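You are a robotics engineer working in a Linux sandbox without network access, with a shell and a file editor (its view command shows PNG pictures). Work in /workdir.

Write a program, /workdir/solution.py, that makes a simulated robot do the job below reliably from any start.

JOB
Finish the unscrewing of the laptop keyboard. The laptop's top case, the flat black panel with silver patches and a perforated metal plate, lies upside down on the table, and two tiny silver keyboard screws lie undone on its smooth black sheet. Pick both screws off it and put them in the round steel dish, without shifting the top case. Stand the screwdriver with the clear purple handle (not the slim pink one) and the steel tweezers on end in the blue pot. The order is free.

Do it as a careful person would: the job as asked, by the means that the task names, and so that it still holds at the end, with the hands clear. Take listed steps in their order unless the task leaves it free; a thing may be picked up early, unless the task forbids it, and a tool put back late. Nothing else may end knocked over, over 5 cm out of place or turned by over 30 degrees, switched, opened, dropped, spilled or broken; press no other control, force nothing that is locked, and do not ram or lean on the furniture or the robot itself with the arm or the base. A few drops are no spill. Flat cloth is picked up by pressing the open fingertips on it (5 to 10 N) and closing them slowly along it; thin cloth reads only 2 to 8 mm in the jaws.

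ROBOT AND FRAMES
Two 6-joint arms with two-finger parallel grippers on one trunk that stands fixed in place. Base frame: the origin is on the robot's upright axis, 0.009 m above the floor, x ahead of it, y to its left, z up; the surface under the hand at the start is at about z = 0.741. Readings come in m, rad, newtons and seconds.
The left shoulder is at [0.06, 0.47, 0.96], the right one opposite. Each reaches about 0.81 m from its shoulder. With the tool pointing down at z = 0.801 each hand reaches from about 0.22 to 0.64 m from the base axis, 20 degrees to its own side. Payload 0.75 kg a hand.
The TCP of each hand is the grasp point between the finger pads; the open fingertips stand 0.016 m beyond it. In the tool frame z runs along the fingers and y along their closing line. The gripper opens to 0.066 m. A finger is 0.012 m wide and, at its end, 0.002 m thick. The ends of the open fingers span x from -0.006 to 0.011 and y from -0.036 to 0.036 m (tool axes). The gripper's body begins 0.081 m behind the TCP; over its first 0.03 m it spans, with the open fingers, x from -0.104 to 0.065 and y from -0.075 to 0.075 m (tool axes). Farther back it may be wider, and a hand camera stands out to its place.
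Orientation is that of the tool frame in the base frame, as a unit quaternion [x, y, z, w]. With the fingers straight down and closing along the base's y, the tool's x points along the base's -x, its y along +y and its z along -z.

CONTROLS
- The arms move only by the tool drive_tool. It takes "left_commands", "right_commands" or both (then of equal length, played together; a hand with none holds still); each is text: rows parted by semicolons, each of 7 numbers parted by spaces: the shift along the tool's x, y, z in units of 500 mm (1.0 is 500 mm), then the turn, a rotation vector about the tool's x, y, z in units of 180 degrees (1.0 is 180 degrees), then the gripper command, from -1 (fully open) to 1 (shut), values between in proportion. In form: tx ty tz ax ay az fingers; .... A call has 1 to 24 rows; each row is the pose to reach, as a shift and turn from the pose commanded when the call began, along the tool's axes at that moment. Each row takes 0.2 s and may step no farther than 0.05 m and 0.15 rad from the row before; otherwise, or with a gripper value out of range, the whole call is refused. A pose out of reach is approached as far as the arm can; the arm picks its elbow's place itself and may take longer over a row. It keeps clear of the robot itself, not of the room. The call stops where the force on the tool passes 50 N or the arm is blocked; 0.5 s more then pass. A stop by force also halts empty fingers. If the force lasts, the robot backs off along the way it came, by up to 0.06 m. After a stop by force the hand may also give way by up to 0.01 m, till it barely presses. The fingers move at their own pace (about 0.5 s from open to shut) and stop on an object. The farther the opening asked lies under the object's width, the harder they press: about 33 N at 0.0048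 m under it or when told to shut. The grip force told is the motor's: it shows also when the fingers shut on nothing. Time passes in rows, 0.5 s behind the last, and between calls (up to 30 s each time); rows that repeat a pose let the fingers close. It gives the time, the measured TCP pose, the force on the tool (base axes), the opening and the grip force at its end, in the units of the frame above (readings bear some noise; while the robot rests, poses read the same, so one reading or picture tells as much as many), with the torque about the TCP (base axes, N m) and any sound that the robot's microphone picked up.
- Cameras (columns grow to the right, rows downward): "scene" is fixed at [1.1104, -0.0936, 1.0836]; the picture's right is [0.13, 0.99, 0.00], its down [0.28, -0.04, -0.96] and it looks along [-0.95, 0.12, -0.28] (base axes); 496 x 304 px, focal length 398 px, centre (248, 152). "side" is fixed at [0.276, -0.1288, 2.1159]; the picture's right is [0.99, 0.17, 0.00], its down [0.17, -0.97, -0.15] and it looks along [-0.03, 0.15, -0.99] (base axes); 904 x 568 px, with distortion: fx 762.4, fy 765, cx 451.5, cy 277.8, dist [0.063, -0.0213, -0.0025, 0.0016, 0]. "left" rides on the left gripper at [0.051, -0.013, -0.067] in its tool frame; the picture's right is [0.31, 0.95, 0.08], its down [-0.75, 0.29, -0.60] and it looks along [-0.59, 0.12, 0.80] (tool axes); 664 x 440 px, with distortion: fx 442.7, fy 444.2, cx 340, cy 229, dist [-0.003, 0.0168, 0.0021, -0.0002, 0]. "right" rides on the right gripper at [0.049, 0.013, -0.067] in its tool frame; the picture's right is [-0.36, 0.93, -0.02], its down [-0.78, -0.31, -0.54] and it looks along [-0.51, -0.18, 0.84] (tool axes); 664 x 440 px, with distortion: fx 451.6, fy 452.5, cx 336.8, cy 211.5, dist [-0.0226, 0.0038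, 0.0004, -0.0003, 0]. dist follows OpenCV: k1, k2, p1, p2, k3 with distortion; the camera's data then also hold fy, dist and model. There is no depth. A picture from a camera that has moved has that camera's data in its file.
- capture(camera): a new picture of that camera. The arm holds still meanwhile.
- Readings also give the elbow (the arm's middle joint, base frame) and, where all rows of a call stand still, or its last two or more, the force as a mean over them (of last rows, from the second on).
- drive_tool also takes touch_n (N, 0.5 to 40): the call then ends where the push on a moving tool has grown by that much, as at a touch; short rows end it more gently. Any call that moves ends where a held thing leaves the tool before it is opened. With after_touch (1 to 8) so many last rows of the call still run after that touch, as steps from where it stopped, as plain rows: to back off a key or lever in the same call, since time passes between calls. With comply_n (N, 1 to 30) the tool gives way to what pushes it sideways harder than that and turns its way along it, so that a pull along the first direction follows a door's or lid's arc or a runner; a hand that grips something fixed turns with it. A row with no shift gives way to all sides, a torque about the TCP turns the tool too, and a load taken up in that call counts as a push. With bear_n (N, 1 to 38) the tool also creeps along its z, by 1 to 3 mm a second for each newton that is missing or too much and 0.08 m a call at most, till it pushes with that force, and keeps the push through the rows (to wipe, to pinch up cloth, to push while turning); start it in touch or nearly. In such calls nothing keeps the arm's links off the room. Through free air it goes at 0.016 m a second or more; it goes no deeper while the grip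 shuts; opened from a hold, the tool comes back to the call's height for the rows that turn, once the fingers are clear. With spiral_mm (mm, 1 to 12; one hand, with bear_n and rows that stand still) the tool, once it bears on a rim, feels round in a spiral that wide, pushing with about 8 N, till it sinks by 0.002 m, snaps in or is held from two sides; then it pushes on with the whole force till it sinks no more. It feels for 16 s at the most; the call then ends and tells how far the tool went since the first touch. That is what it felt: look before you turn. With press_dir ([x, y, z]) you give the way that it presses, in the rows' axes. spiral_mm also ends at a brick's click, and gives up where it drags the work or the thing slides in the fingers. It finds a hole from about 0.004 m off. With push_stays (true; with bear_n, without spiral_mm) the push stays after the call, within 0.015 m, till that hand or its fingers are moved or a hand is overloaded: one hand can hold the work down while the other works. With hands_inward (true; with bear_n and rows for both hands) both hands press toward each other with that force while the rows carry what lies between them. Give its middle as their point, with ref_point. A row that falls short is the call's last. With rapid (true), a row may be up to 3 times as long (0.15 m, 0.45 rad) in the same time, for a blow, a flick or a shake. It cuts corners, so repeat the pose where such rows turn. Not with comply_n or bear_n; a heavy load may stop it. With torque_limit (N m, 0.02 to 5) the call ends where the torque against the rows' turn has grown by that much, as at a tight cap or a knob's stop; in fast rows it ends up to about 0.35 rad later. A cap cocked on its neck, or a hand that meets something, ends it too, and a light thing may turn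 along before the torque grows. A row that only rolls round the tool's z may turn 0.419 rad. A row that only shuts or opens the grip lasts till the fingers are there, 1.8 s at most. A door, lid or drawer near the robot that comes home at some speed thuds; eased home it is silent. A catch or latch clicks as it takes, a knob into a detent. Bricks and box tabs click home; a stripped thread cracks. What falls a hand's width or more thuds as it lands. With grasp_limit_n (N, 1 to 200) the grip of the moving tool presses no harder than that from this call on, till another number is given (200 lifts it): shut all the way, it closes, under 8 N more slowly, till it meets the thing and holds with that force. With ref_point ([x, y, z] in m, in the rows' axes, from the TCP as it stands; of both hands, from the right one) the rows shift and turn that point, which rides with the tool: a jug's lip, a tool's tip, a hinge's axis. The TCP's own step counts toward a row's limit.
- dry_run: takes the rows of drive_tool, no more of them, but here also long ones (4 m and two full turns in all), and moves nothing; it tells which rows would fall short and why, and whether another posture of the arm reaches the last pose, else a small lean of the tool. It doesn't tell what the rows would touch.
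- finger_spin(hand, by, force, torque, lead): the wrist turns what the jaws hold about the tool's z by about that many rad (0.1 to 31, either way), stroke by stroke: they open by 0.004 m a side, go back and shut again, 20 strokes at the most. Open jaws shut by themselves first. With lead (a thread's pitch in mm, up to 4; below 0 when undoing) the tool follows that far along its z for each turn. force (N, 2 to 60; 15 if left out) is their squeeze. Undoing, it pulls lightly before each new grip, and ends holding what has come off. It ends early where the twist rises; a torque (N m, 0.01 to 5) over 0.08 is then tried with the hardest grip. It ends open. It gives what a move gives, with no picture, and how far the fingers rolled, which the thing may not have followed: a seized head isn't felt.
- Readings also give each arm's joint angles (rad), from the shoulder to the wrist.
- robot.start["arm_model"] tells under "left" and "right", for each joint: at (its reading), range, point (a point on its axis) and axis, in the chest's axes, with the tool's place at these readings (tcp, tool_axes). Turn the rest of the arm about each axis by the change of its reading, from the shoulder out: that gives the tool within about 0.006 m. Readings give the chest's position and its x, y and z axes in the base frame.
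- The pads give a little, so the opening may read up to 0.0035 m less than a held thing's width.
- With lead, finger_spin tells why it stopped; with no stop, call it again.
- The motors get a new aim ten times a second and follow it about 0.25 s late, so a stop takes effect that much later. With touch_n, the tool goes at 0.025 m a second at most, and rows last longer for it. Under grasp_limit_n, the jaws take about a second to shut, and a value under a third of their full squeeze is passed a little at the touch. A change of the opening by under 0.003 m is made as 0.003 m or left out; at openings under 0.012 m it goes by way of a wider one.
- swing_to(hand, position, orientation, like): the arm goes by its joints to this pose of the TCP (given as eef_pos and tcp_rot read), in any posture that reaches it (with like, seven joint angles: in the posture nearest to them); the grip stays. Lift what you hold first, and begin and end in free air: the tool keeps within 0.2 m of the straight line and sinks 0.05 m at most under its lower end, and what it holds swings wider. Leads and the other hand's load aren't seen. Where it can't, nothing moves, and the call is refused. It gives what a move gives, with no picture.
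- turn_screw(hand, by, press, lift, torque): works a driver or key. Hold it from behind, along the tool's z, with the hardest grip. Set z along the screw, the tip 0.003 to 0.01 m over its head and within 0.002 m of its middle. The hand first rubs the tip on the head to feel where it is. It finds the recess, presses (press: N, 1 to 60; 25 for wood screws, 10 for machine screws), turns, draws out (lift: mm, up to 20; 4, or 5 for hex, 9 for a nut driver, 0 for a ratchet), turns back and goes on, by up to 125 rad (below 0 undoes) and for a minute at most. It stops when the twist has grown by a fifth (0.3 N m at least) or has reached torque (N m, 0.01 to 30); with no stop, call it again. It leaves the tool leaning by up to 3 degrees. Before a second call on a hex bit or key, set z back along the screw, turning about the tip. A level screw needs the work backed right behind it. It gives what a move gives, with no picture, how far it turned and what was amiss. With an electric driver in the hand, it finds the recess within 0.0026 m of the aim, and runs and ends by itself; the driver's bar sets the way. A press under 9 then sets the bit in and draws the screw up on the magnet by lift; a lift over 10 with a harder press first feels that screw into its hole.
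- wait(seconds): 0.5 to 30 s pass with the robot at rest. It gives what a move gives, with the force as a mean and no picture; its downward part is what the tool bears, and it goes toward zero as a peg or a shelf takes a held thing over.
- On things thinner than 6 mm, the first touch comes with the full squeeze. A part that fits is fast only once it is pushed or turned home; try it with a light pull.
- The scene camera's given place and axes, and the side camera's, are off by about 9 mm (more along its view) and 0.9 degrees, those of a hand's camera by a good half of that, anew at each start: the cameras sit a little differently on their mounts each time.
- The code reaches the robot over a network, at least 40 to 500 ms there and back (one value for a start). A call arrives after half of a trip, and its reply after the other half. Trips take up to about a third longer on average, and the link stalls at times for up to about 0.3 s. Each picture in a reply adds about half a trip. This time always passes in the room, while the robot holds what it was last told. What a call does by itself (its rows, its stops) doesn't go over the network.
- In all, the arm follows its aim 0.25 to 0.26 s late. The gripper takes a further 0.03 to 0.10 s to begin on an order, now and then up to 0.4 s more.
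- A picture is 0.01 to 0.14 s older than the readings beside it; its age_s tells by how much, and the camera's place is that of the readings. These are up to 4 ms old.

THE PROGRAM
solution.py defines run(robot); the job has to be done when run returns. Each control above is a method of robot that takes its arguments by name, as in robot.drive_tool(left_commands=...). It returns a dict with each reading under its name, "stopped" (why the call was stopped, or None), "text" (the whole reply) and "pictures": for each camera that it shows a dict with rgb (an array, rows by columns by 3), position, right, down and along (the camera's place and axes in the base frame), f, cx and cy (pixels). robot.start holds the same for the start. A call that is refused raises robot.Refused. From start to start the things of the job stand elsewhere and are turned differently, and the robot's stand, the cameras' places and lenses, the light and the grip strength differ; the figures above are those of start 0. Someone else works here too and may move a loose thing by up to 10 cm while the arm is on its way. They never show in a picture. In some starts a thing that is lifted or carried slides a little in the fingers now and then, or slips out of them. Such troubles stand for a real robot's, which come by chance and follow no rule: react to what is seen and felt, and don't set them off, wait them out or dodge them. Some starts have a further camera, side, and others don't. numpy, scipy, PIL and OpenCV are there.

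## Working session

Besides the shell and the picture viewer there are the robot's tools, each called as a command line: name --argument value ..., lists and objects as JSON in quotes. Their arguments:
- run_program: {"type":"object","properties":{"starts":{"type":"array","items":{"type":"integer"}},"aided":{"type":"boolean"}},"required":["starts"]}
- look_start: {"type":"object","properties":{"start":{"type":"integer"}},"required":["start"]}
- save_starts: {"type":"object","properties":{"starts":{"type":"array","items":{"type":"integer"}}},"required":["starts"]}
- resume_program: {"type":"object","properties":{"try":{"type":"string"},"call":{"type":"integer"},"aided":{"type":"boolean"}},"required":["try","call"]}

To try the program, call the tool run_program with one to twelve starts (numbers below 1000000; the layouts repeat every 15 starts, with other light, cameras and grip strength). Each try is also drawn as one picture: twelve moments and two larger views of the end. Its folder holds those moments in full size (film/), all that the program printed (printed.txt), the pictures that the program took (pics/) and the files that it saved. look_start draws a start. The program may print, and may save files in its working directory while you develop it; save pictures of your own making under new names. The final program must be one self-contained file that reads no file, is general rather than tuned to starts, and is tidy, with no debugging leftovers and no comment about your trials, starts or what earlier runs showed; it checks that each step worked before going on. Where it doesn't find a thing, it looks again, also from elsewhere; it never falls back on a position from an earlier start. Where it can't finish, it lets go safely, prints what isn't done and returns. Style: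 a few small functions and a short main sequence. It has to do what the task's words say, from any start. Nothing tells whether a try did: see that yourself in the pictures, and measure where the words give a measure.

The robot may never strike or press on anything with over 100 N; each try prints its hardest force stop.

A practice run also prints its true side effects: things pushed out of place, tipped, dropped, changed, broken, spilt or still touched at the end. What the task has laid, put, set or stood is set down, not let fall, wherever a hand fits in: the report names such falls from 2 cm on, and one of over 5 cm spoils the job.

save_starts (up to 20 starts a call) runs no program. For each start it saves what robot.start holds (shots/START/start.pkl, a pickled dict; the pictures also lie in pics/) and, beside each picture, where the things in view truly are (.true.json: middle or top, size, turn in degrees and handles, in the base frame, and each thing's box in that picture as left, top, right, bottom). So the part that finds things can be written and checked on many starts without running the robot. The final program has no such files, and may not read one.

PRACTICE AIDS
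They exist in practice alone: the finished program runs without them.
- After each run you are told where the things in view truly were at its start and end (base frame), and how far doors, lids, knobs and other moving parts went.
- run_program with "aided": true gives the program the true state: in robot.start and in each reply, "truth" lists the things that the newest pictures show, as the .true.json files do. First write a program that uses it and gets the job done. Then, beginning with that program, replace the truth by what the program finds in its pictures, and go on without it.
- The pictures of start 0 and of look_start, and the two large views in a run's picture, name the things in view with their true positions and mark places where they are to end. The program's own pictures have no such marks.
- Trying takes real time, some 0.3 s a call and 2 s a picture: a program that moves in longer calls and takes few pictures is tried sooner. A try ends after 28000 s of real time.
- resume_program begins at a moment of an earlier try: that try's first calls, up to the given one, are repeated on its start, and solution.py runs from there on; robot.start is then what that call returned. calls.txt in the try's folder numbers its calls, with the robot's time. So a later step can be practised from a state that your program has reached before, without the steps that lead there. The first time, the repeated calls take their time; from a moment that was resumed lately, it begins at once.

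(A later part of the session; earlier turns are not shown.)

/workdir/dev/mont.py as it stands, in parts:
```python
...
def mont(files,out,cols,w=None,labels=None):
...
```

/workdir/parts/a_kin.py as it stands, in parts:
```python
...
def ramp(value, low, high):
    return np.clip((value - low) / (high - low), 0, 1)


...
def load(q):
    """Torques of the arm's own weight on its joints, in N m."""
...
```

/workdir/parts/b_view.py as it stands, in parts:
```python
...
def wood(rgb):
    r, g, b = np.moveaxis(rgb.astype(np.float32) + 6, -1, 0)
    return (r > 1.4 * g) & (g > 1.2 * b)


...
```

```bash
cd /workdir && cat parts/e_bench.py parts/f_screws.py parts/g_tools.py parts/h_main.py
```

```text
# ---------------------------------------------------------------- the bench: what lies where, and safe ways over it

PARKED = np.array([0, -0.3, 1.6, 0, 1.7, 0])
SWEEP = [[-0.1, 1.5, 0, 2.05, 0], [0.3, 1.05, 0, 2.0, 0], [0.6, 0.5, 0, 1.85, 0], [0.3, 1.05, 0, 1.7, 0]]
CELL = 0.003


def scene_rays(picture):
    rows, columns = np.indices(picture["rgb"].shape[:2])[..., None]
    return ((columns - picture["cx"]) * picture["right"] + (rows - picture["cy"]) * picture["down"]) / picture["f"] + picture["along"]


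def bare_wood(picture):
    return wood(cv2.GaussianBlur(picture["rgb"], (0, 0), 1))


def table_points(picture):
    """Points of the table top that the fixed camera shows."""
    rays = scene_rays(picture)[::8, ::8][bare_wood(picture)[::8, ::8]]
    rays = rays[rays[:, 2] < -0.05]
    return picture["position"] + rays * (TABLE - picture["position"][2]) / rays[:, 2:]


def cheapest(cost, complaint):
    if not np.isfinite(cost).any():
        raise Failed(complaint)
    return np.nanargmin(cost)


def distances(mask):
    return cv2.distanceTransform(np.uint8(~mask), cv2.DIST_L2, 5) * CELL


class Bench:
    def __init__(self, robot):
        self.robot, self.arms = robot, [Arm(robot, "left"), Arm(robot, "right")]
        self.calibration, self.things, self.cells = Calibration(self.arms), {}, None
        self.leaning, self.tried, self.hidden = [], [], ~bare_wood(robot.start["pictures"]["scene"])

    def at(self, point, height=0.0):
        """The point at a height over the table."""
        return point * [1, 1, 0] + Z * (self.calibration.table + height)

    def nearest_arm(self, *points):
        return min(self.arms, key=lambda arm: apart(np.array(points), arm.shoulder).max())

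    def on_chart(self, chart, points):
        return map_coordinates(chart, np.moveaxis(points - self.cells[0, 0], -1, 0)[1::-1] / CELL, order=0, mode="nearest")

    def room(self, tip, rotation, outline, bulky=0.23, flat=0.025):
        """The hand's least distance from the trunk, the pot, and bulky and flat things of these heights, at each pose."""
        points = tip[..., None, :] + (outline - TIP) @ np.swapaxes(rotation, -1, -2)
        height = points[..., 2] - self.calibration.table
        gaps = [height - flat, (abs(points - [0, 0, 0.8]) - [0.18, 0.6, 0.035]).max(-1)]
        if self.things:
            pot = self.at(self.things[POT.name].centre)
            gaps += [np.maximum(apart(points, pot) - POT.half_width, height - RIM),
                     np.maximum(self.on_chart(self.to_bulky, points), height - bulky)]
            gaps += [np.linalg.norm(points - pot - reach * level(angle) - top * Z, axis=-1) - 0.012
                     for angle in self.leaning for reach, top in ((0.04, 0.115), (0.052, 0.105))]
        return np.min(gaps, (0, -1))

    def travel(self, arm, q):
        """Swing to a posture, with the shoulder raised no more than it takes to keep clear."""
        for other in self.arms:
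            if other is not arm and q is not PARKED:
                self.park(other)
        up, down = choices(*[np.arange(0, 1, 0.07)] * 2)
        corners = np.broadcast_arrays(arm.q, arm.q - np.outer(up, SHOULDER), q - np.outer(down, SHOULDER), q)
        rise, over, sink = (np.minimum(self.room(*arm.pose(np.linspace(a, b, 30)), arm.outline()), 0.035)
                            for a, b in zip(corners, corners[1:]))
        best = np.argmin(up + down + 300 * (rise[0] - rise.min(0) - over.min(0) + sink[-1] - sink.min(0)))
        for a, b in zip(corners, corners[1:]):
            for stage in np.linspace(a[best], b[best], 1 + int(np.ceil((abs(b - a)[best] * [1, 1, 1, 1, 1, 0.3]).max())))[1:]:
                arm.swing(stage)
        arm.settle()
        if abs(arm.q - q).max() > 0.3:
            raise Failed("the arm did not arrive")

    def park(self, arm):
        if abs(arm.q - PARKED).max() > 0.1:
            self.travel(arm, PARKED)

    def sweep(self, arm, offset):
        """Pictures of all the table that lies before an arm."""
        table, views = table_points(self.robot.start["pictures"]["scene"]), []
        arm.grip(OPEN)
        for index, angle in enumerate(np.radians(np.arange(offset - 140, 81, 7)) * arm.signs[0]):
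            if (apart(table, arm.shoulder + 0.5 * level(angle)) < 0.15).sum() > 1:
                self.travel(arm, np.r_[angle, SWEEP[index % len(SWEEP)]])
                views.append(arm.snap())
        if views and not arm.bracket.any():
            arm.bracket = fit_bracket(views)
        return views

    def survey(self, offset):
        """Look over the whole table, find the things and chart the free space."""
        views = [view for arm in self.arms for view in self.sweep(arm, offset)]
        self.calibration.learn(views)
        gazes = np.array([view.gaze(self.calibration.table) for view in views])
        centre, reach = (gazes.min(0) + gazes.max(0)) / 2, np.ptp(gazes[:, :2], axis=0) / 2 + 0.15
        things = {kind.name: find(kind, views, centre, reach) for kind in (CASE, DISH, POT, SCREWDRIVER, TWEEZERS)}
        trace('survey', len(views), *[(k[:3], round(f.score, 2)) for k, f in things.items()])
        self.cells = grid(centre, *reach, CELL)
        layers = mosaic(views, self.cells, [0])
        self.to_anything = distances(layers[..., SURELY_WOOD] < 0.5)
        table = cv2.fillConvexPoly(np.zeros(layers.shape[:2]), cv2.convexHull(cv2.findNonZero(np.uint8(self.to_anything > 0.01))), 1)
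        unknown = table * layers[..., OTHER] > 0.7
        for kind in (CASE, DISH, POT):
            local = (self.cells - things[kind.name].centre) @ turn(Z, things[kind.name].angle)
            unknown &= (abs(local) - [kind.half_length, kind.half_width, 1]).max(-1) > 0.025
        self.things, self.to_bulky = things, distances(distances(~unknown) > 0.025) - 0.025

    def look(self, arm, points, distance, unlike=()):
        """A picture of the points from as nearly above as the arm manages, and from elsewhere than the given ones."""
        model, points = arm.last_view or arm.snap(), points.reshape(-1, 3)
        tilt, heading, spin, far = choices(np.arange(0, 0.9, 0.14), *[np.radians(np.arange(0, 360, 30))] * 2, [1, 1.3])
        mount, sight = model.mount + arm.bracket, model.mount_axes @ [0, -0.25 if arm.held else -0.12, 1]
        upright = Rotation.align_vectors([Z, Y], [sight, Y], [100, 1])[0].as_matrix()
        rotation = turn(Z, heading) @ turn(Y, tilt) @ turn(Z, spin) @ DOWN @ upright
        eye = points.mean(0) - distance * far[:, None] * (rotation @ sight)
        tip = eye + rotation @ (TIP - mount)
        if not arm.held and arm.opening < OPEN:
            arm.grip(OPEN)
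        q, pixels = arm.solve(tip, rotation), model.project_tool((points - tip[:, None]) @ rotation + TIP)
        hidden = 1 - map_coordinates(model.clear(arm.width), pixels.T[::-1], order=0).mean(0)
        cost = 15 * hidden + tilt + far + strain(q) + 0.1 * abs(q - arm.q).sum(1)
        cost[(self.room(tip, rotation, arm.outline()) < 0.04) | (apart(tip, arm.shoulder) > 0.74)] = np.inf
        for view in unlike:
            cost += 2 * ramp(np.linalg.norm(eye - view.position, axis=1), 0.45 * distance, 0)
        self.travel(arm, q[cheapest(cost, "there is no place to look from")])
        self.calibration.learn([arm.snap()])
        return arm.last_view

    def cover(self, kind, margin, step):
        """A grid of points over a thing where it was last seen."""
        found = self.things[kind.name]
        return grid(self.at(found.centre, kind.heights[-1]), kind.half_length + margin, kind.half_width + margin, step, found.angle)

    def locate(self, arm, kind):
        """Look at a thing closely, and again from elsewhere until a picture shows all of it. Returns that picture."""
        views, distance = [], 0.25
        for _ in range(4):
            views.append(self.look(arm, self.cover(kind, 0.02, 0.02), distance, views))
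            found = find(kind, views[-1:], self.at(self.things[kind.name].centre), 0.2)
            trace('locate', kind.name, found.centre * 1000, np.degrees(found.angle), found.score, truly(kind))
            if found.score < kind.least:
                distance = 0.35
                continue
            self.things[kind.name], distance = found, 0.25
            if views[-1].sample(self.cover(kind, 0.006, 0.004), views[-1].rgb)[1].mean() > 0.97:
                return views[-1]
        raise Lost(f"the {kind.name} is not where it was seen")

    def disturbed(self, kind):
        """Whether the fixed camera shows bare wood that the pot or the dish has hidden so far."""
        picture = self.robot.capture(camera="scene")["pictures"]["scene"]
        bare, hidden = bare_wood(picture), self.hidden
        self.hidden = hidden & ~bare
        middle = self.at(self.things[kind.name].centre, kind.heights[-1] / 2) - picture["position"]
        rays = scene_rays(picture)
        near = np.linalg.norm(np.cross(rays, middle), axis=-1) < kind.half_width * np.linalg.norm(rays, axis=-1)
        trace('disturbed', kind.name, (near & hidden & bare).sum(), (near & hidden).sum(), near.sum(), truly(kind))
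        return (near & hidden & bare).sum() > 0.12 * (near & hidden).sum()

    def approach(self, arm, tip, rotation, height):
        """Bring the fingertips to just over a place."""
        self.travel(arm, arm.solve(tip, rotation) - SHOULDER * 0.06 / apart(tip, arm.shoulder))
        arm.hover(tip, rotation, height)

    def pick(self, arm, grasp, force):
        """From just over a thing: touch down around it, close and lift."""
        arm.touch_down(grasp.tip[2] - 0.012, ease=0 if grasp.hanging else EASE)
        touch = arm, arm.q, grasp.tip[2] - self.calibration.table
        trace('at', (arm.pose()[0] - grasp.tip) @ grasp.rotation * 1000)
        arm.grip(0, force)
        trace('width', arm.width * 1000)
        arm.check_hold()
        arm.held = grasp
        arm.lift(0.04)
        arm.check_hold()
        self.calibration.touches.append(touch)


# ---------------------------------------------------------------- the screws

def reach_down(bench, arm, point, headings):
    """The most nearly upright turn of the hand that reaches a low point."""
    tilt, heading = choices(np.arange(0, 0.8, 0.05), headings)
    rotation = turn(np.cross(point - arm.shoulder, Z) / apart(point, arm.shoulder), tilt) @ turn(Z, heading) @ DOWN
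    tip = point + np.outer(0.005 * tilt, Z)
    room = bench.room(tip, rotation, BODY, bulky=0)
    free = np.min([bench.on_chart(bench.to_anything, tip + side * rotation[..., 1]) for side in (-0.01, 0.01)], 0)
    cost = 3 * tilt + strain(arm.solve(tip, rotation)) + ramp(free, 0.01, 0) + np.where(room > 0.005, 2 * ramp(room, 0.03, 0), np.inf)
    best = cheapest(cost, "the place is out of reach")
    return tip[best], rotation[best]


def screws_in_dish(bench, arm, expected):
    """Count the screws in the dish, looking again from elsewhere while there seem to be too few."""
    views = [bench.locate(arm, DISH)]
    centre = bench.at(bench.things[DISH.name].centre, DISH_FLOOR + HEAD)
    points = grid(centre, 0.05, 0.05, FINE)
    while True:
        count = max(len(specks([view], points, [0, -1, 0], 0.035, apart(points, centre) < 0.04)) for view in views)
        if count >= expected or len(views) > 2:
            return count
        views.append(bench.look(arm, bench.cover(DISH, 0.02, 0.02), 0.25, views))


def screws_on_sheet(bench, arm):
    """Look at the whole top case, then closely at its black sheet from several sides."""
    views = [bench.look(arm, bench.cover(CASE, 0.02, 0.03), 0.38)]
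    while True:
        case = find(CASE, views, bench.at(bench.things[CASE.name].centre), 0.12)
        trace('case', case.centre * 1000, np.degrees(case.angle), case.score, truly(CASE))
        if case.score < CASE.least:
            raise Lost("the top case is not where it was seen")
        bench.things[CASE.name] = case
        points = grid(bench.at(case.centre, SHEET + HEAD), 0.15, 0.085, FINE, case.angle)
        u, v, _ = np.moveaxis(1000 * (points - case.centre) @ turn(Z, case.angle), -1, 0)
        if len(views) > 2:
            screws = specks(views[1:], points, [1, 0, 0], 0.14, black_sheet(u, v) > -1)
            if screws or len(views) > 4:
                return screws
        views.append(bench.look(arm, points[:280:70, 120:-120:120], 0.26, views))


def screws_on_table(bench, arm):
    """Search the bare wood around the way from the top case to the dish."""
    case, dish = bench.things[CASE.name], bench.things[DISH.name]
    for share, aside in zip(*choices([0.65, 0.1, 1.2], [0, -0.13, 0.13])):
        centre = bench.at(case.centre + share * (dish.centre - case.centre) + aside * level(case.angle + np.pi / 2), HEAD)
        points, views = grid(centre, 0.1, 0.08, FINE, case.angle), []
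        for _ in range(2):
            views.append(bench.look(arm, points[::80, ::80], 0.26, views))
        screws = [screw for screw in specks(views, points, [-1, 0, 1], 0.3)
                  if mosaic(views, grid(screw, 0.006, 0.006, 0.001), [0])[..., SURELY_WOOD].mean() > 0.6]
        if screws:
            return screws
    raise Lost("no loose screw is to be seen")


def take_screw(bench, arm):
    """Pinch up a screw; on the top case the fingers close along its length, which does not turn it."""
    screws, colour, turns = screws_on_sheet(bench, arm), [1, 0, 0], [90, 270]
    if not screws:
        screws, colour, turns = screws_on_table(bench, arm), [-1, 0, 1], range(0, 360, 15)
    tip, rotation = reach_down(bench, arm, screws[0], bench.things[CASE.name].angle + np.radians(turns))
    arm.grip(0.016)
    bench.approach(arm, tip, rotation, 0.016)
    points = grid(screws[0] + HEAD * Z, 0.012, 0.012, FINE)
    below = specks([arm.snap()], points, colour, 0.15, apart(points, tip) < 0.005)
    trace('hover', [(h - screws[0]) @ rotation * 1000 for h in below], truly('screw'))
    if not below:
        raise Failed("the screw is not between the fingers")
    tip = tip + (below[0] - screws[0]) / 2
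    arm.line_up(tip)
    bench.pick(arm, Grasp(tip, rotation, np.eye(3), 0.0), 7)


def lay_in_dish(bench, arm, offset):
    """Set the held screw down in the dish, unless that is seen to have been moved."""
    spot = bench.at(bench.things[DISH.name].centre + offset, DISH_FLOOR)
    tip, rotation = reach_down(bench, arm, spot, np.radians(np.arange(0, 360, 15)))
    bench.approach(arm, tip, rotation, 0.035)
    arm.check_hold()
    if bench.disturbed(DISH):
        return False
    arm.set_down(tip, rotation)
    return True


def move_screw(bench, count):
    """Bring the screws in the dish up to this count, each a little to one side of its middle."""
    arm = bench.nearest_arm(bench.things[CASE.name].centre, bench.things[DISH.name].centre)
    there = screws_in_dish(bench, arm, count - 1)
    if there >= count:
        return
    take_screw(bench, arm)
    while not lay_in_dish(bench, arm, 0.012 * (-1)**there * level(bench.things[CASE.name].angle)):
        bench.locate(arm, DISH)
    if screws_in_dish(bench, arm, there + 1) < count:
        raise Failed("a screw is missing in the dish")
    trace('END', truly('screw'), truly(DISH))


# ---------------------------------------------------------------- the screwdriver and the tweezers

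# Where each may be held, measured back from its middle; how far the hand may roll there; the cost of that hold.
HOLDS = {TWEEZERS.name: [(0.052, 0.1, 0.3), (0.042, 0.14, 0), (0.005, 0.2, 1)],
         SCREWDRIVER.name: [(0.042, 0.6, 0), (0.032, 0.6, 0.5), (0.012, 0.6, 1)]}
PULL = 0.06


def grasps(bench, arm, kind):
    """The best ways in which an arm can take a lying tool, each with its cost."""
    found = bench.things[kind.name]
    index, pitch, roll, side = choices(range(3), np.radians(np.arange(-35, 46, 5)), np.linspace(-1, 1, 13), [0, np.pi])
    hold, most_roll, cost = np.array(HOLDS[kind.name])[index].T
    in_hand = turn(X, roll * most_roll) @ turn(Y, -pitch) @ turn(Z, side) @ DOWN
    rotation = turn(Z, found.angle) @ in_hand
    tip = bench.at(found.centre) - np.outer(hold, level(found.angle)) + np.outer(abs(in_hand[:, 2, :2]) @ [0.005, 0.014], Z)
    room = np.minimum(bench.room(tip, rotation, BODY, bulky=0), bench.room(tip, rotation, flanks(0.03), bulky=-1, flat=-1))
    cost += strain(arm.solve(tip, rotation)) + pitch**2 + 1.3 * abs(roll) + np.where(room > 0, 4 * ramp(room, 0.015, 0)**2, np.inf)
    for earlier in bench.tried:
        cost += ramp(np.linalg.norm(rotation - earlier.rotation, axis=(1, 2)) + 10 * apart(tip, earlier.tip), 0.4, 0)
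    return [(cost[i], Grasp(tip[i], rotation[i], in_hand[i], kind.half_length + hold[i])) for i in np.argsort(cost)[:200]]


def insertion(bench, arm, grasp):
    """The cost, the pose and the posture high above it, of the best way to stand a held tool on the pot's floor."""
    heading, lean, flip = choices(np.radians(np.arange(0, 360, 5)), [-0.3, -0.2, 0.2, 0.3], [1, -1])
    frame = turn(Z, heading) @ turn(Y, np.pi / 2 + lean)
    up, rotation = -frame[..., 0], frame @ grasp.in_hand
    tip = bench.at(bench.things[POT.name].centre, POT_FLOOR) + grasp.hanging * up
    if bench.leaning:  # Pass by the side of the tool that leans across the pot.
        along, aside = level(bench.leaning[-1]), level(bench.leaning[-1] + np.pi / 2)
        tip -= np.outer(np.copysign(0.013, up @ aside), aside) + np.outer(0.02 * up @ along, along)
    low, high = (arm.solve(tip + Z * rise, rotation, flip) for rise in (0, 0.12))
    room = np.min([bench.room(tip + Z * rise, rotation, np.vstack([BODY, flanks(0.022)]), bulky=0) for rise in (0, 0.025, 0.05)], 0)
    cost = (strain(low) + strain(high) + 0.5 * np.nan_to_num(abs(high - low).max(1))**2 + 0.3 - abs(lean)
            + np.where(room > 0.004, 2 * ramp(room, 0.025, 0), np.inf) + 2 * ramp(bench.room(tip, rotation, BODY), 0.02, 0))
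    best = np.argmin(cost)
    return cost[best], tip[best], rotation[best], high[best]


def near_pot(bench, arm):
    return apart(bench.things[POT.name].centre, arm.shoulder) < 0.84


def best_grasp(bench, arm, kind):
    """The cost and the grasp with which an arm best takes a tool; one that cannot go on to the pot is the last resort."""
    lowest, best = 100 + apart(bench.things[kind.name].centre, arm.shoulder), None
    for cost, grasp in grasps(bench, arm, kind):
        if cost < lowest:
            cost += min(insertion(bench, arm, grasp)[0], 20) if near_pot(bench, arm) else 20
        if cost < lowest:
            lowest, best = cost, grasp
    return lowest, best


def close_in(bench, arm, kind, tip, rotation):
    """Bring the fingertips just over a tool, and see that it still lies as the arm's last picture showed it."""
    before, strip = arm.last_view, grid(bench.at(tip, kind.heights[0]), 0.045, 0.002, 0.001, bench.things[kind.name].angle)
    bench.approach(arm, tip, rotation, 0.018)
    (then, seen_then), (now, seen_now) = (view.sample(strip, view.materials) for view in (before, arm.snap()))
    trace('shifted', np.mean(cv2.absdiff(then, now)[..., WOOD] * (seen_then & seen_now)) / 255, (seen_then & seen_now).mean(), truly(kind))
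    if np.mean(cv2.absdiff(then, now)[..., WOOD] * (seen_then & seen_now)) > 0.22 * 255:
        raise Failed("the tool has been moved")


def draw_nearer(bench, arm, kind):
    """Slide a tool that lies too far out for a grasp toward the arm, under the shut fingertips."""
    found = bench.things[kind.name]
    outward = np.arctan2(*(found.centre - arm.shoulder)[1::-1])
    pulls = -PULL * level(outward + np.radians([0, -15, 15, -30, 30, -45, 45]))
    way = bench.cover(kind, 0, 0.01).reshape(-1, 1, 1, 3) + np.multiply.outer([0.5, 1], pulls)
    pull = pulls[ramp(bench.on_chart(bench.to_anything, way), 0.012, 0).sum((0, 1)).argmin()]
    spot = found.centre - 0.03 * np.cos(found.angle - outward) * level(found.angle)
    tip, rotation = reach_down(bench, arm, bench.at(spot, kind.heights[0]), [outward, outward + np.pi])
    arm.grip(0)
    close_in(bench, arm, kind, tip, rotation)
    arm.line_up(tip + 0.004 * level(outward))
    arm.touch_down(tip[2] - 0.015, ease=0)
    trace('draw', (arm.pose()[0] - tip) * 1000, pull * 1000, rotation[2], truly(kind))
    arm.glide(arm.pose()[0] + pull, rotation, 0.003, press=0.005)
    arm.lift(0.05)
    bench.things[kind.name] = found._replace(centre=found.centre + pull)


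def pass_on(bench, arm, kind):
    """Lay the held tool on a free spot from which the arm nearer to the pot can take it by its end."""
    grasp, taker = arm.held, bench.nearest_arm(bench.things[POT.name].centre)
    spots = bench.cells[::5, ::5][bench.to_anything[::5, ::5] > 0.025]
    spots = spots[(apart(spots, arm.shoulder) < 0.72) & (apart(spots, taker.shoulder) < 0.75)]
    index, angle = choices(range(len(spots)), np.radians(np.arange(0, 360, 10)))
    tip, rotation = spots[index] * [1, 1, 0] + Z * grasp.tip[2], turn(Z, angle) @ grasp.in_hand
    centre = tip + (grasp.hanging - kind.half_length) * level(angle)
    free = np.min([bench.on_chart(bench.to_anything, centre + length * level(angle)) for length in np.linspace(-0.065, 0.065, 9)], 0)
    end, ways = centre - 0.048 * level(angle), [turn(Z, angle + np.pi) @ turn(Y, pitch) @ DOWN for pitch in (0, 0.2, 0.4)]
    taking = np.min([strain(taker.solve(end, way)) + 3 * ramp(bench.room(end, way, BODY), 0.02, 0) for way in ways], 0)
    cost = strain(arm.solve(tip, rotation)) + 2 * taking + 2 * ramp(free, 0.05, 0.015) + apart(tip, grasp.tip)
    best = cheapest(np.where((free > 0.012) & (bench.room(tip, rotation, BODY) > 0), cost, np.inf), "there is no free spot to lay it on")
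    trace('pass', tip[best], np.degrees(angle[best]), free[best], taking[best], cost[best])
    bench.approach(arm, tip[best], rotation[best], 0.035)
    arm.set_down(tip[best], rotation[best])
    bench.things[kind.name] = bench.things[kind.name]._replace(centre=centre[best], angle=angle[best])


def take_tool(bench, kind):
    if bench.things[kind.name].score < 0.55 * kind.least:
        raise Lost("the tool is nowhere to be seen")
    arm = min(bench.arms, key=lambda arm: best_grasp(bench, arm, kind)[0])
    if near_pot(bench, arm):
        bench.locate(arm, POT)
    for _ in range(4):
        bench.locate(arm, kind)
        cost, grasp = best_grasp(bench, arm, kind)
        if grasp:
            break
        draw_nearer(bench, arm, kind)
    else:
        raise Failed("the tool stays out of reach")
    trace('plan', cost, arm.name, grasp.hanging * 1000, np.degrees(np.arcsin(grasp.in_hand[:2, 2])), grasp.in_hand[0, 0])
    bench.tried.append(grasp)
    inward = (arm.shoulder - grasp.tip) / apart(arm.shoulder, grasp.tip)
    arm.grip(2 * kind.half_width * (1 + 1.2 * inward[2] * abs(inward[:2] @ grasp.rotation[:2, 1])) + 0.015)
    close_in(bench, arm, kind, grasp.tip, grasp.rotation)
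    bench.pick(arm, grasp, 25)
    return arm


def lower_into_pot(bench, arm):
    """Stand the held tool on the pot's floor and let go, unless the pot is seen to have been moved."""
    cost, tip, rotation, high = insertion(bench, arm, arm.held)
    if cost == np.inf:
        raise Failed("the pot is out of reach")
    bench.travel(arm, high)
    arm.check_hold()
    for rise in (0.1, 0.06, 0):
        arm.glide(tip + rise * Z, rotation, 0.006)
        if bench.disturbed(POT):
            arm.glide(*arm.pose(high))
            return False
    trace('down', rotation[2], (arm.pose()[0] - tip) * 1000, arm.width * 1000, truly(TWEEZERS), truly(SCREWDRIVER))
    up = -rotation @ arm.held.in_hand[0]
    arm.release()
    bench.leaning.append(np.arctan2(up[1], up[0]))
    arm.glide(tip + 0.07 * Z - 0.02 * rotation[:, 2], rotation)
    return True


def stand_tool(bench, kind):
    """Stand a tool on end in the pot, laying it down for a better grasp or the other arm if need be."""
    arm = take_tool(bench, kind)
    if insertion(bench, arm, arm.held)[0] == np.inf:
        pass_on(bench, arm, kind)
        arm = take_tool(bench, kind)
    while not lower_into_pot(bench, arm):
        bench.locate(arm, POT)
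    lying = find(kind, [bench.locate(arm, POT)], bench.at(bench.things[POT.name].centre), 0.2)
    trace('END', lying.score, truly(kind), truly(POT))
    if lying.score > kind.least and apart(lying.centre, bench.things[POT.name].centre) > POT.half_width:
        bench.things[kind.name] = lying
        raise Failed("the tool lies beside the pot")


# ---------------------------------------------------------------- the job

def put_back(bench, arm):
    if arm.held and arm.width > EMPTY:
        bench.approach(arm, arm.held.tip, arm.held.rotation, 0.035)
        arm.set_down(arm.held.tip, arm.held.rotation)


def get_clear(bench, arm):
    if arm.opening == 0:
        arm.release()
    if arm.pose()[0][2] < bench.calibration.table + 0.05:
        arm.lift(0.06)


def trouble_with(name, step, *details):
    """Run a step, and return what went wrong in it."""
    try:
        step(*details)
    except Exception as trouble:
        print(f"{name}: {trouble}")
        if not isinstance(trouble, Failed): print(_tb.format_exc())  # dev
        return trouble


def attempt(bench, name, step, *details):
    """Try a step a few times, letting go safely after each failure, and tell whether it worked."""
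    for _ in range(5):
        trouble = trouble_with(name, step, bench, *details)
        if not trouble:
            return True
        for arm in bench.arms:
            trouble_with("putting back", put_back, bench, arm)
            trouble_with("getting clear", get_clear, bench, arm)
        if isinstance(trouble, Lost):
            break
    return False


def run(robot):
    bench = Bench(robot)
    steps = [("first screw into the dish", move_screw, 1), ("second screw into the dish", move_screw, 2),
             ("tweezers into the pot", stand_tool, TWEEZERS), ("screwdriver into the pot", stand_tool, SCREWDRIVER)]
    for offset in (0, 14, 7):
        if steps and attempt(bench, "survey", Bench.survey, offset):
            steps = [step for step in steps if not attempt(bench, *step)]
    for arm in bench.arms:
        attempt(bench, "hands clear", Bench.park, arm)
    print("Not done: " + ", ".join(step[0] for step in steps) if steps else "Done.")
```

```bash
cd /workdir && cat dev/t28.py dev/t29.py dev/x5.py dev/wrap.py dev/ed.py; ls runs | tail -20; free -m; df -h . | tail -1
```

```text
# cache of all specks inputs (orthophotos) with true screw cells
from ds import *
os.makedirs('sp',exist_ok=True)
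for d in sorted(glob.glob('/workdir/runs/0[12]*/seen.pkl'))[int(sys.argv[1])::2]:
    run=d.split('/')[-2]
    if run<'016' or os.path.exists(f'sp/{run}.pkl'): continue
    L,S=seen(run,['specks']);out=[]
    for n,i,a,r in S:
        kind='hover' if a[1].shape[0]<120 else {'[1, 0, 0]':'sheet','[0, -1, 0]':'dish','[-1, 0, 1]':'table'}[str(a[2])]
        T=[t['centre'] for j in range(max(i-8,0),i+1) for t in L[j][2].get('truth',[]) if t['name']=='keyboard screw' and L[j][0]=='capture']
        enc=lambda x: cv2.imencode('.png',x)[1]
        out.append(dict(run=run,i=i,kind=kind,corner=a[1][[0,0,1],[0,1,0]],ims=[tuple(map(enc,v.sample(a[1],v.rgb))) for v in a[0]],region=enc(np.uint8(a[4])) if len(a)>4 else None,old=r,truth=T))
    pickle.dump(out,open(f'sp/{run}.pkl','wb'));del L,S
from ds import *
K=float(sys.argv[1]);RING=int(sys.argv[2]);B=float(sys.argv[3])
def contrast(rgb):
    ring=np.float32(abs(np.hypot(*np.mgrid[-RING-1:RING+2,-RING-1:RING+2])-RING)<.7);spot=np.float32(ramp(np.hypot(*np.mgrid[-10:11,-10:11]),10,5))
    light=cv2.GaussianBlur(np.log(rgb+np.float32(15)),(0,0),B);light-=cv2.blur(light,(61,61))
    ground=cv2.filter2D(light,-1,ring/ring.sum());m=cv2.filter2D(light,-1,spot/spot.sum());m2=cv2.filter2D(light**2,-1,spot/spot.sum())
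    dev=np.sqrt(abs(m2-2*m*ground+ground**2).mean(-1));rough=np.sqrt(abs(cv2.filter2D(light**2,-1,ring/ring.sum())-ground**2).mean(-1))
    return dev-K*rough
R={}
for f in sorted(glob.glob('sp/*.pkl')):
  for o in pickle.load(open(f,'rb')):
    if o['kind']=='table' and o['i']>400: continue
    sc=[np.ma.array(contrast(cv2.imdecode(a,1)),mask=cv2.erode(cv2.imdecode(b,0),np.ones((9,9)))==0) for a,b in o['ims']]
    s=np.ma.median(np.ma.stack(sc),0).filled(0)*(cv2.blur(np.float32(wood(cv2.imdecode(o['ims'][0][0],1))),(49,49))>.7 if o['region'] is None else cv2.distanceTransform(cv2.imdecode(o['region'],0),cv2.DIST_L2,5)>{'hover':0,'sheet':16,'dish':16}[o['kind']])
    c=o['corner'];rows,cols=np.indices(s.shape);tr=[];fa=0;T=list(o['old'])+list(o['truth'])
    for _ in range(4):
        r,k=np.unravel_index(s.argmax(),s.shape);p=c[0]+k*(c[1]-c[0])+r*(c[2]-c[0])
        d=[apart(p,np.array(t)) for t in o['old']]
        if d and min(d)<.003: tr.append((s[r,k],min(d)*1000))
        elif o['run'][:3]=='024' and s[r,k]>.02 and any(apart(p,np.array(t))<.012 for t in o['truth']): pass
        elif s[r,k]>fa: fa=s[r,k];at=(r,k)
        s[np.hypot(rows-r,cols-k)<20]=0
    if len(tr)<len(o['old']): print('miss',o['run'],o['i'],o['kind'])
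    e=R.setdefault(o['kind'],[[],[],[]]);e[0]+=[(round(float(t[0]),3),o['run'][:3]+o['run'][9:],o['i']) for t in tr];e[1].append((round(float(fa),3),o['run'][:3]+o['run'][9:],o['i'],tuple(map(int,at)) if fa else 0));e[2]+=[t[1] for t in tr]
for k,e in R.items(): print(k,len(e[0]),'true',sorted(e[0])[:7],'\n  false',sorted(e[1],key=lambda x:-x[0])[:7],'\n  shift',np.percentile(e[2],[50,90,100]) if e[2] else '')

# ---- experiment: deliberate drops, to exercise the recovery paths
_lay, _lower, _n_drop = lay_in_dish, lower_into_pot, {'s': 0, 't': 0}
def _drop(arm, what):
    arm.grip(0.014 + arm.width); arm.grip(0); arm.robot.capture(camera='scene'); arm.snap()
    trace('DROPPED', arm.pose()[0] * 1000, truly(what)); raise Failed('dropped on purpose')
def lay_in_dish(bench, arm, offset):
    _n_drop['s'] += 1
    if _n_drop['s'] == 1: _drop(arm, 'screw')
    if _n_drop['s'] == 3:
        spot = bench.at(0.35 * arm.held.tip + 0.65 * bench.things[DISH.name].centre)
        tip, rotation = reach_down(bench, arm, spot, np.radians(np.arange(0, 360, 15)))
        bench.approach(arm, tip, rotation, 0.05); _drop(arm, 'screw')
    return _lay(bench, arm, offset)
def lower_into_pot(bench, arm):
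    _n_drop['t'] += 1
    if _n_drop['t'] == 1:
        high = insertion(bench, arm, arm.held)[3]
        bench.travel(arm, arm.q + 0.25 * (high - arm.q) - 0.05 * SHOULDER); _drop(arm, TWEEZERS)
    return _lower(bench, arm)


# ---- development wrapper ----
import pickle as _pickle, traceback as _tb, time as _time
np.set_printoptions(precision=4, suppress=True, linewidth=170)
def trace(*a): print('%.0f/%d' % (REC.t, len(REC.log) - 1), *[np.round(x, 2 if np.max(np.abs(x), initial=0) < 20 else 1) if isinstance(x, (np.ndarray, float, np.floating)) else x for x in a])
def truly(kind):
    if kind == 'screw': return ' '.join('<%d %d %.1f t%s>' % (*np.multiply(t['centre'], 1000), t.get('tilt')) for t in REC.screws)
    t = REC.T.get({'top case': 'laptop top case', 'dish': 'steel screw dish', 'pot': 'blue tool pot', 'screwdriver': 'clear purple screwdriver', 'tweezers': 'steel tweezers'}[kind.name])
    return '<%d %d %d y%s t%s z%s>' % (*np.round(np.multiply(t['centre'], 1000)), t.get('yaw'), t.get('tilt'), t.get('foot_top_z')) if t else ''
def _light(x):
    if isinstance(x, View): return ('View', REC.ids[id(x.rgb)][0], x.arm.name, x.arm.bracket.copy(), {k: v for k, v in x.__dict__.items() if k in ('q', 'width', 'focal', 'middle', 'dist', 'mount', 'mount_axes', 'position', 'axes')})
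    if isinstance(x, Kind): return ('Kind', x.name)
    if isinstance(x, (list, tuple)): return [_light(y) for y in x]
    return None if callable(x) else x
def _watch(name):
    f = globals()[name]
    def g(*a, **k):
        r = f(*a, **k); REC.seen.append((name, len(REC.log) - 1, _light(a), _light(r))); return r
    globals()[name] = g
for _n in ('specks', 'find', 'describe'):
    if _n in globals(): _watch(_n)
def note(name, *a): REC.seen.append((name, len(REC.log) - 1, _light(a), None))
class _Rec:
    def __init__(s, robot):
        s._r = robot; s.start = robot.start; s.Refused = robot.Refused; s.log = []; s.seen = []; s.ids = {}; s.T = {}; s.screws = []; s.t = 0; s.keep('start', {}, robot.start)
    def keep(s, n, kw, r):
        c = dict(r); c['pictures'] = {k: dict(p, rgb=None) for k, p in r.get('pictures', {}).items()}
        for k, p in r.get('pictures', {}).items():
            c['pictures'][k]['png'] = cv2.imencode('.png', p['rgb'])[1].tobytes(); s.ids[id(p['rgb'])] = len(s.log), p['rgb']
        s.log.append((n, kw, c)); s.t = r.get('t', s.t)
        for t in r.get('truth', []): s.T[t['name']] = t
        s.screws = [t for t in r.get('truth', []) if t['name'] == 'keyboard screw'] or s.screws
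    def __getattr__(s, n):
        def f(**kw):
            try: r = getattr(s._r, n)(**kw)
            except s.Refused as e:
                print('REFUSED', n, str(e)[:300]); raise
            s.keep(n, kw, r)
            if r.get('stopped'): print('STOPPED', len(s.log) - 1, r['stopped'])
            return r
        return f
_run = run
def run(robot):
    global REC
    REC = _Rec(robot); t0 = _time.time()
    try: _run(REC)
    except Exception: print(_tb.format_exc())
    finally:
        _pickle.dump(REC.log, open('log.pkl', 'wb')); _pickle.dump(REC.seen, open('seen.pkl', 'wb'))
    trace('real time', _time.time() - t0, 'cpu', _time.process_time())
    print(' \n' * 1500)
def sub(f,a,b):
    f='/workdir/parts/'+f.removesuffix('.py')+'.py';s=open(f).read();assert s.count(a)==1,(f,a,s.count(a));open(f,'w').write(s.replace(a,b))
def between(f,a,b,new):
    """replace from a up to (not including) b; b=None: to the end"""
    f='/workdir/parts/'+f.removesuffix('.py')+'.py';s=open(f).read();assert s.count(a)==1,(f,a,s.count(a));i=s.index(a);j=len(s) if b is None else s.index(b,i+1);open(f,'w').write(s[:i]+new+s[j:])
022_start104
022_start105
022_start106
022_start107
023_start108
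023_start109
023_start110
023_start111
023_start112
023_start113
023_start114
023_start115
024_start60
024_start61
024_start62
024_start63
024_start64
024_start66
024_start68
024_start69
               total        used        free      shared  buff/cache   available
Mem:            3984         321        3220          13         672        3662
Swap:              0           0           0
/dev/vda        252G   11G   71G  13% /
```

```bash
cd /workdir && cat dev/replay.py dev/logs.py dev/ds.py dev/p.sh dev/t24.py dev/t9.py
```

```text
"""replay.py RUN : re-runs the run's own solution.py on its logged replies, with the present wrapper; writes seen.pkl"""
import sys,os,pickle;sys.path.insert(0,'/workdir/dev')
import logs,cv2
cv2.setNumThreads(1)
class Stop(BaseException): pass
class Robot:
    class Refused(Exception): pass
    def __init__(s,L,until=None): s.L=L;s.i=1;s.start=L[0][2];s.until=until or len(L)
    def __getattr__(s,n):
        def f(**kw):
            if s.i>=s.until: raise Stop
            m,k,r=s.L[s.i]
            if n=='swing_to' and (m!=n or max(abs(a-b) for a,b in zip(k['position'],kw['position']))>2e-3): raise s.Refused('replayed')
            assert m==n,(s.i,m,n)
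            s.i+=1;return r
        return f
def program(run):
    src=open(f'/workdir/runs/{run}/solution.py').read().split('# ---- development wrapper')[0]+open('/workdir/dev/wrap.py').read()
    G={'__name__':'sol'};exec(compile(src,'sol','exec'),G);return G
def replay(run,G,until=None):
    G['REC']=G['_Rec'](Robot(logs.load(run),until))
    try: G['_run'](G['REC'])
    except Stop: pass
    return G['REC']
if __name__=='__main__':
    run=sys.argv[1];G=program(run)
    fb=G['fit_bracket']
    def f(v):
        r=fb(v);print('BRACKET',v[0].arm.name,len(v),v[0].arm.bracket*1000,r*1000,[x.width for x in v]);return r
    G['fit_bracket']=f
    try: replay(run,G)
    finally: pickle.dump(G['REC'].seen,open(f'/workdir/runs/{run}/seen.pkl','wb'))
import pickle,cv2,numpy as np
def load(run,pics=True):
    L=pickle.load(open(f'/workdir/runs/{run}/log.pkl','rb'));last=None
    for n,kw,r in L:
        if 't' in r: last=r
        r['last']=last
        for p in r.get('pictures',{}).values():
            if pics: p['rgb']=cv2.imdecode(np.frombuffer(p['png'],np.uint8),1)
            del p['png']
    return L
def truth(L):
    T={};S=[]
    for n,kw,r in L:
        for t in r.get('truth',[]):
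            T.setdefault(t['name'],t)
            if t['name']=='keyboard screw' and all(np.linalg.norm(np.subtract(t['centre'],s))>.003 for s in S): S.append(t['centre'])
    return T,S
import sys,glob,os,time;sys.path.insert(0,'/workdir/dev')
import pickle,logs
from mont import mont
from types import SimpleNamespace as NS
for _f in sorted(glob.glob('/workdir/parts/*.py')): exec(compile(open(_f).read(),_f,'exec'))
np.set_printoptions(precision=2,suppress=True,linewidth=190)
cv2.setNumThreads(1)
def trace(*a): pass
def truly(k): return ''
class FakeArm:
    def __init__(s,n): s.name=n;m=-1 if n=='left' else 1;s.signs=np.array([m,1,1,m,1,m]);s.shoulder=np.array([.06,-.47*m,.96]);s.errors=np.zeros(18);s.bracket=np.zeros(3)
RUNS=[f.split('/')[-1] for f in sorted(glob.glob('/workdir/runs/00[56]_*'))]
def dataset(run):
    L=logs.load(run);T,S=logs.truth(L);A={n:FakeArm(n) for n in('left','right')};V=[]
    for n,kw,r in L:
        if n=='capture' and kw['camera'] in A:
            h=kw['camera'];a=A[h];a.q=np.delete(r['last'][h+'_joint angles'],2)*a.signs;a.width=r['last'][h+'_width'];v=View(r['pictures'][h],a);v.aim=kw.get('aim') or (None if run<'007' or abs(a.q[1:]-SWEEP).max(1).min()<.07 else 'x');V+=[v]*(a.width>.06 and v.axes[2,2]<-.5).__bool__()
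    f=f'/workdir/dev/{run}_c.pkl'
    if not os.path.exists(f):
        t=time.time()
        for a in A.values():
            W=[v for v in V if v.arm is a and not v.aim]
            if W: a.bracket=fit_bracket(W)
        C=Calibration(list(A.values()));z=T['blue tool pot']['foot_top_z'][0]
        for v in V:
            if not v.aim: C.add(v)
        C.solve();z0=C.table;g0=np.array([v.gaze(z) for v in C.views])
        for v in V:
            if v.aim: C.add(v)
        C.solve();print(run,len(V),'table err sweep %.1f all %.1f'%((z0-z)*1000,(C.table-z)*1000),'shift max %.1f'%(np.linalg.norm(g0-[v.gaze(z) for v in C.views[:len(g0)]],axis=1).max()*1000),round(time.time()-t))
        pickle.dump(([(a.errors,a.bracket) for a in A.values()],[(v.position,v.axes) for v in V],C.table),open(f,'wb'))
    E,P,table=pickle.load(open(f,'rb'))
    for a,e in zip(A.values(),E): a.errors,a.bracket=e
    for v,p in zip(V,P): v.position,v.axes=p
    return V,T,S,table
if __name__=='__main__':
    for r in RUNS[int(sys.argv[1])::2]: dataset(r)
def seen(run,names=None):
    """Recorded calls of the perception functions: (name, call index, args, result), with Views rebuilt."""
    L=logs.load(run);K={k.name:k for k in (CASE,DISH,POT,SCREWDRIVER,TWEEZERS)}
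    def heavy(x):
        if isinstance(x,tuple) and x[0]=='View':
            v=View.__new__(View);v.__dict__.update(x[4]);v.arm=FakeArm(x[2]);v.arm.bracket=x[3];v.index=x[1];v.rgb=list(L[x[1]][2]['pictures'].values())[0]['rgb'];v.truth=L[x[1]][2].get('truth',[]);return v
        if isinstance(x,tuple) and x[0]=='Kind': return K[x[1]]
        return [heavy(y) for y in x] if isinstance(x,list) else x
    return L,[(n,i,heavy(a),r) for n,i,a,r in pickle.load(open(f'/workdir/runs/{run}/seen.pkl','rb')) if not names or n in names]
NAMES={'top case':'laptop top case','dish':'steel screw dish','pot':'blue tool pot','screwdriver':'clear purple screwdriver','tweezers':'steel tweezers'}
def surveyed(run):
    """first survey of a run: views, truth at start, table"""
    if run<'007':
        V,T,S,table=dataset(run);return [v for v in V if not v.aim],T,table
    L,S=seen(run,['find']);return S[0][2][1],logs.truth(L)[0],S[0][2][2][2]
ALL=RUNS+[f.split('/')[-2] for f in sorted(glob.glob('/workdir/runs/*/seen.pkl'))]
#!/bin/bash
# p.sh RUNGLOB [grep pattern]
for r in /workdir/runs/$1*; do echo "== $(basename $r)"; grep -v '^ *$' $r/printed.txt | grep -E "${2:-.}" | cut -c1-200; done
from ds import *
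import glob
name=sys.argv[1]
for pat in sys.argv[2:]:
 for d in sorted(glob.glob('/workdir/runs/'+pat+'*')):
  run=os.path.basename(d)
  if not os.path.exists(d+'/log.pkl'): continue
  try: L=logs.load(run,False)
  except Exception: continue
  last=None;out=[]
  for i,(n,kw,r) in enumerate(L):
    for t in r.get('truth',[]):
        if t['name']==name:
            c=np.r_[np.array(t['centre'][:2])*1000,t['yaw']]
            if last is not None and np.abs(c-last).max()>.4: out.append('%d:%s%s%s'%(i,n[:2],'G' if 'grasp_limit_n' in kw else '',np.round(c-last).astype(int)))
            last=c
  print(run,*out)
from ds import *
import re
ims=[];ims2=[]
for d in sorted(glob.glob('/workdir/runs/%s*'%sys.argv[1])):
    run=d.split('/')[-1];L,S=seen(run,['find'])
    ends=[int(m) for m in re.findall(r'/(\d+) END',open(d+'/printed.txt').read())]
    for n,i,a,r in S:
        if i in ends and a[0] in (POT,DISH):
            k=a[0];v=a[1][0]
            (ims if k is POT else ims2).append(v.sample(grid(r[0]+Z*(RIM if k is POT else .004),*[.1 if k is POT else .05]*2,.001 if k is POT else .0005),v.rgb)[0][::-1,:,::-1])
mont(ims+ims2,'/workdir/v/m.png',8)
```

```bash
cd /workdir/dev && cat mont.py && cat > t30.py <<'EOF'
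from ds import *
K=2;RING=18;B=1
def contrast(rgb):
    ring=np.float32(abs(np.hypot(*np.mgrid[-RING-1:RING+2,-RING-1:RING+2])-RING)<.7);spot=np.float32(ramp(np.hypot(*np.mgrid[-10:11,-10:11]),10,5))
    light=cv2.GaussianBlur(np.log(rgb+np.float32(15)),(0,0),B);light-=cv2.blur(light,(61,61))
    ground=cv2.filter2D(light,-1,ring/ring.sum());m=cv2.filter2D(light,-1,spot/spot.sum());m2=cv2.filter2D(light**2,-1,spot/spot.sum())
    dev=np.sqrt(abs(m2-2*m*ground+ground**2).mean(-1));rough=np.sqrt(abs(cv2.filter2D(light**2,-1,ring/ring.sum())-ground**2).mean(-1))
    return dev-K*rough
ims=[]
for f in sorted(glob.glob('sp/*.pkl')):
  for o in pickle.load(open(f,'rb')):
    if o['kind']!='table': continue
    R=[cv2.imdecode(a,1) for a,b in o['ims']]
    sc=[np.ma.array(contrast(cv2.imdecode(a,1)),mask=cv2.erode(cv2.imdecode(b,0),np.ones((9,9)))==0) for a,b in o['ims']]
    s=np.ma.median(np.ma.stack(sc),0).filled(0)*(cv2.blur(np.float32(wood(R[0])),(49,49))>.7)
    r,k=np.unravel_index(s.argmax(),s.shape)
    c=o['corner'];p=c[0]+k*(c[1]-c[0])+r*(c[2]-c[0])
    if s[r,k]>.04:
        print(len(ims),o['run'],o['i'],round(float(s[r,k]),2),[round(float(x.filled(-9)[r,k]),2) for x in sc],p*1000,len(o['old']))
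        ims.append(np.hstack([cv2.resize(cv2.getRectSubPix(x,(60,60),(float(k),float(r))),None,fx=2,fy=2) for x in R])[...,::-1])
mont(ims,'/workdir/v/m.png',5)
EOF
python3 t30.py
```

```text
import sys,cv2,numpy as np
def mont(files,out,cols,w=None,labels=None):
    ims=[]
    for i,f in enumerate(files):
        im=cv2.imread(f) if isinstance(f,str) else f.copy()
        if im is None: continue
        if w: im=cv2.resize(im,(w,int(im.shape[0]*w/im.shape[1])),interpolation=cv2.INTER_AREA if w<im.shape[1] else cv2.INTER_CUBIC)
        lab=labels[i] if labels else (f[-32:] if isinstance(f,str) else str(i))
        cv2.putText(im,lab,(3,12),0,0.4,(0,255,255),1)
        ims.append(im)
    H=max(i.shape[0] for i in ims);W=max(i.shape[1] for i in ims)
    rows=(len(ims)+cols-1)//cols
    M=np.zeros((rows*H,cols*W,3),np.uint8)
    for k,im in enumerate(ims):
        M[k//cols*H:k//cols*H+im.shape[0],k%cols*W:k%cols*W+im.shape[1]]=im
    cv2.imwrite(out,M)
if __name__=='__main__':
    mont(sys.argv[4:],sys.argv[1],int(sys.argv[2]),int(sys.argv[3]))
0 018_start25 233 0.05 [0.04, 0.05] [448.24 805.34 762.05] 0
1 018_start25 245 0.07 [-0.03, 0.17] [503.73 480.12 762.58] 0
2 018_start25 251 0.33 [0.23, 0.44] [673.52 695.67 762.67] 0
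3 018_start25 257 0.05 [0.05, 0.05] [269.57 666.84 761.95] 0
4 018_start25 265 0.04 [-9.0, 0.04] [320.92 623.35 761.94] 0
5 018_start25 272 0.07 [0.07, -9.0] [485.93 844.39 761.93] 0
6 024_start60 251 0.06 [0.01, 0.11] [228.32  64.59 743.  ] 0
7 024_start60 257 0.08 [0.1, 0.05] [231.34 -39.24 742.96] 0
8 024_start60 263 0.07 [0.06, 0.09] [503.38  15.66 743.04] 0
9 024_start60 275 0.15 [0.05, 0.25] [ 238.52 -202.06  743.13] 0
10 024_start60 281 0.29 [0.16, 0.42] [ 458.5  -191.59  743.43] 0
11 024_start60 287 0.31 [0.17, 0.45] [285.87 191.51 743.5 ] 0
12 024_start60 293 0.06 [0.05, 0.08] [223.31 124.49 743.51] 0
13 024_start60 299 0.08 [0.06, 0.09] [439.11 198.15 743.51] 0
14 024_start60 595 0.12 [0.11, 0.12] [285.53 -28.95 743.38] 0
15 024_start60 601 0.12 [0.08, 0.16] [ 237.12 -103.15  743.43] 0
16 024_start60 607 0.1 [0.15, 0.05] [395.94 -30.71 743.45] 0
17 024_start60 619 0.05 [0.05, 0.04] [ 227.55 -200.97  743.5 ] 0
18 024_start60 626 0.25 [0.22, 0.27] [ 458.44 -191.27  743.62] 0
19 024_start60 632 0.06 [0.03, 0.08] [330.54 181.85 743.67] 0
20 024_start60 638 0.07 [0.02, 0.13] [223.37 130.9  743.68] 0
21 024_start60 644 0.08 [0.18, -0.02] [385.88 175.33 743.68] 0
22 024_start60 758 0.08 [0.09, 0.07] [339.91  -6.23 743.26] 0
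23 024_start60 764 0.06 [0.13, -0.0] [230.81 -29.23 743.26] 0
24 024_start60 770 0.08 [0.08, 0.07] [395.69  -9.94 743.29] 0
25 024_start60 782 0.09 [-0.06, 0.24] [ 238.38 -201.52  743.29] 0
26 024_start60 788 0.33 [0.28, 0.38] [ 512.74 -189.13  743.34] 0
27 024_start60 794 0.06 [0.09, 0.03] [223.52 142.85 743.36] 0
28 024_start60 800 0.05 [0.07, 0.02] [224.06 107.18 743.36] 0
29 024_start60 806 0.06 [-0.01, 0.13] [440.07 203.25 743.36] 0
30 024_start69 236 0.04 [-0.01, 0.1] [295.64 -26.63 755.25] 0
31 024_start69 242 0.07 [0.05, 0.08] [246.68 -91.95 755.13] 0
32 024_start69 260 0.07 [-0.04, 0.19] [ 206.09 -194.73  755.17] 0
33 024_start69 266 0.2 [-0.03, 0.43] [ 446.42 -217.2   755.24] 0
34 024_start69 272 0.16 [0.23, 0.08] [315.8  128.23 755.15] 0
35 024_start69 278 0.15 [0.25, 0.06] [315.26 128.07 755.24] 0
36 024_start69 284 0.05 [0.13, -0.04] [473.9  109.63 755.29] 0
37 024_start69 619 0.06 [0.1, 0.02] [348.57 -45.85 755.04] 0
38 024_start69 625 0.06 [0.08, 0.04] [242.18  -7.52 755.03] 0
39 024_start69 643 0.06 [0.06, 0.05] [235.04 -97.12 754.85] 0
40 024_start69 649 0.25 [0.18, 0.32] [ 497.99 -219.2   754.91] 0
41 024_start69 655 0.04 [0.08, 0.0] [455.79 155.51 754.93] 0
42 024_start69 661 0.05 [0.05, 0.05] [311.23 147.51 754.95] 0
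43 024_start69 667 0.11 [0.11, -9.0] [416.78  84.48 754.98] 0
44 024_start69 801 0.06 [0.09, 0.04] [349.14 -45.33 754.72] 0
45 024_start69 807 0.05 [0.08, 0.01] [247.06 -91.87 754.7 ] 0
46 024_start69 813 0.04 [0.01, 0.07] [457.96 -66.07 754.67] 0
47 024_start69 825 0.16 [0.04, 0.28] [ 224.8  -197.53  754.71] 0
48 024_start69 831 0.15 [-0.14, 0.44] [ 447.3  -217.53  754.78] 0
49 024_start69 844 0.06 [0.07, 0.05] [258.69 174.49 754.85] 0
50 024_start69 850 0.06 [0.01, 0.1] [469.22 135.97 754.88] 0
```

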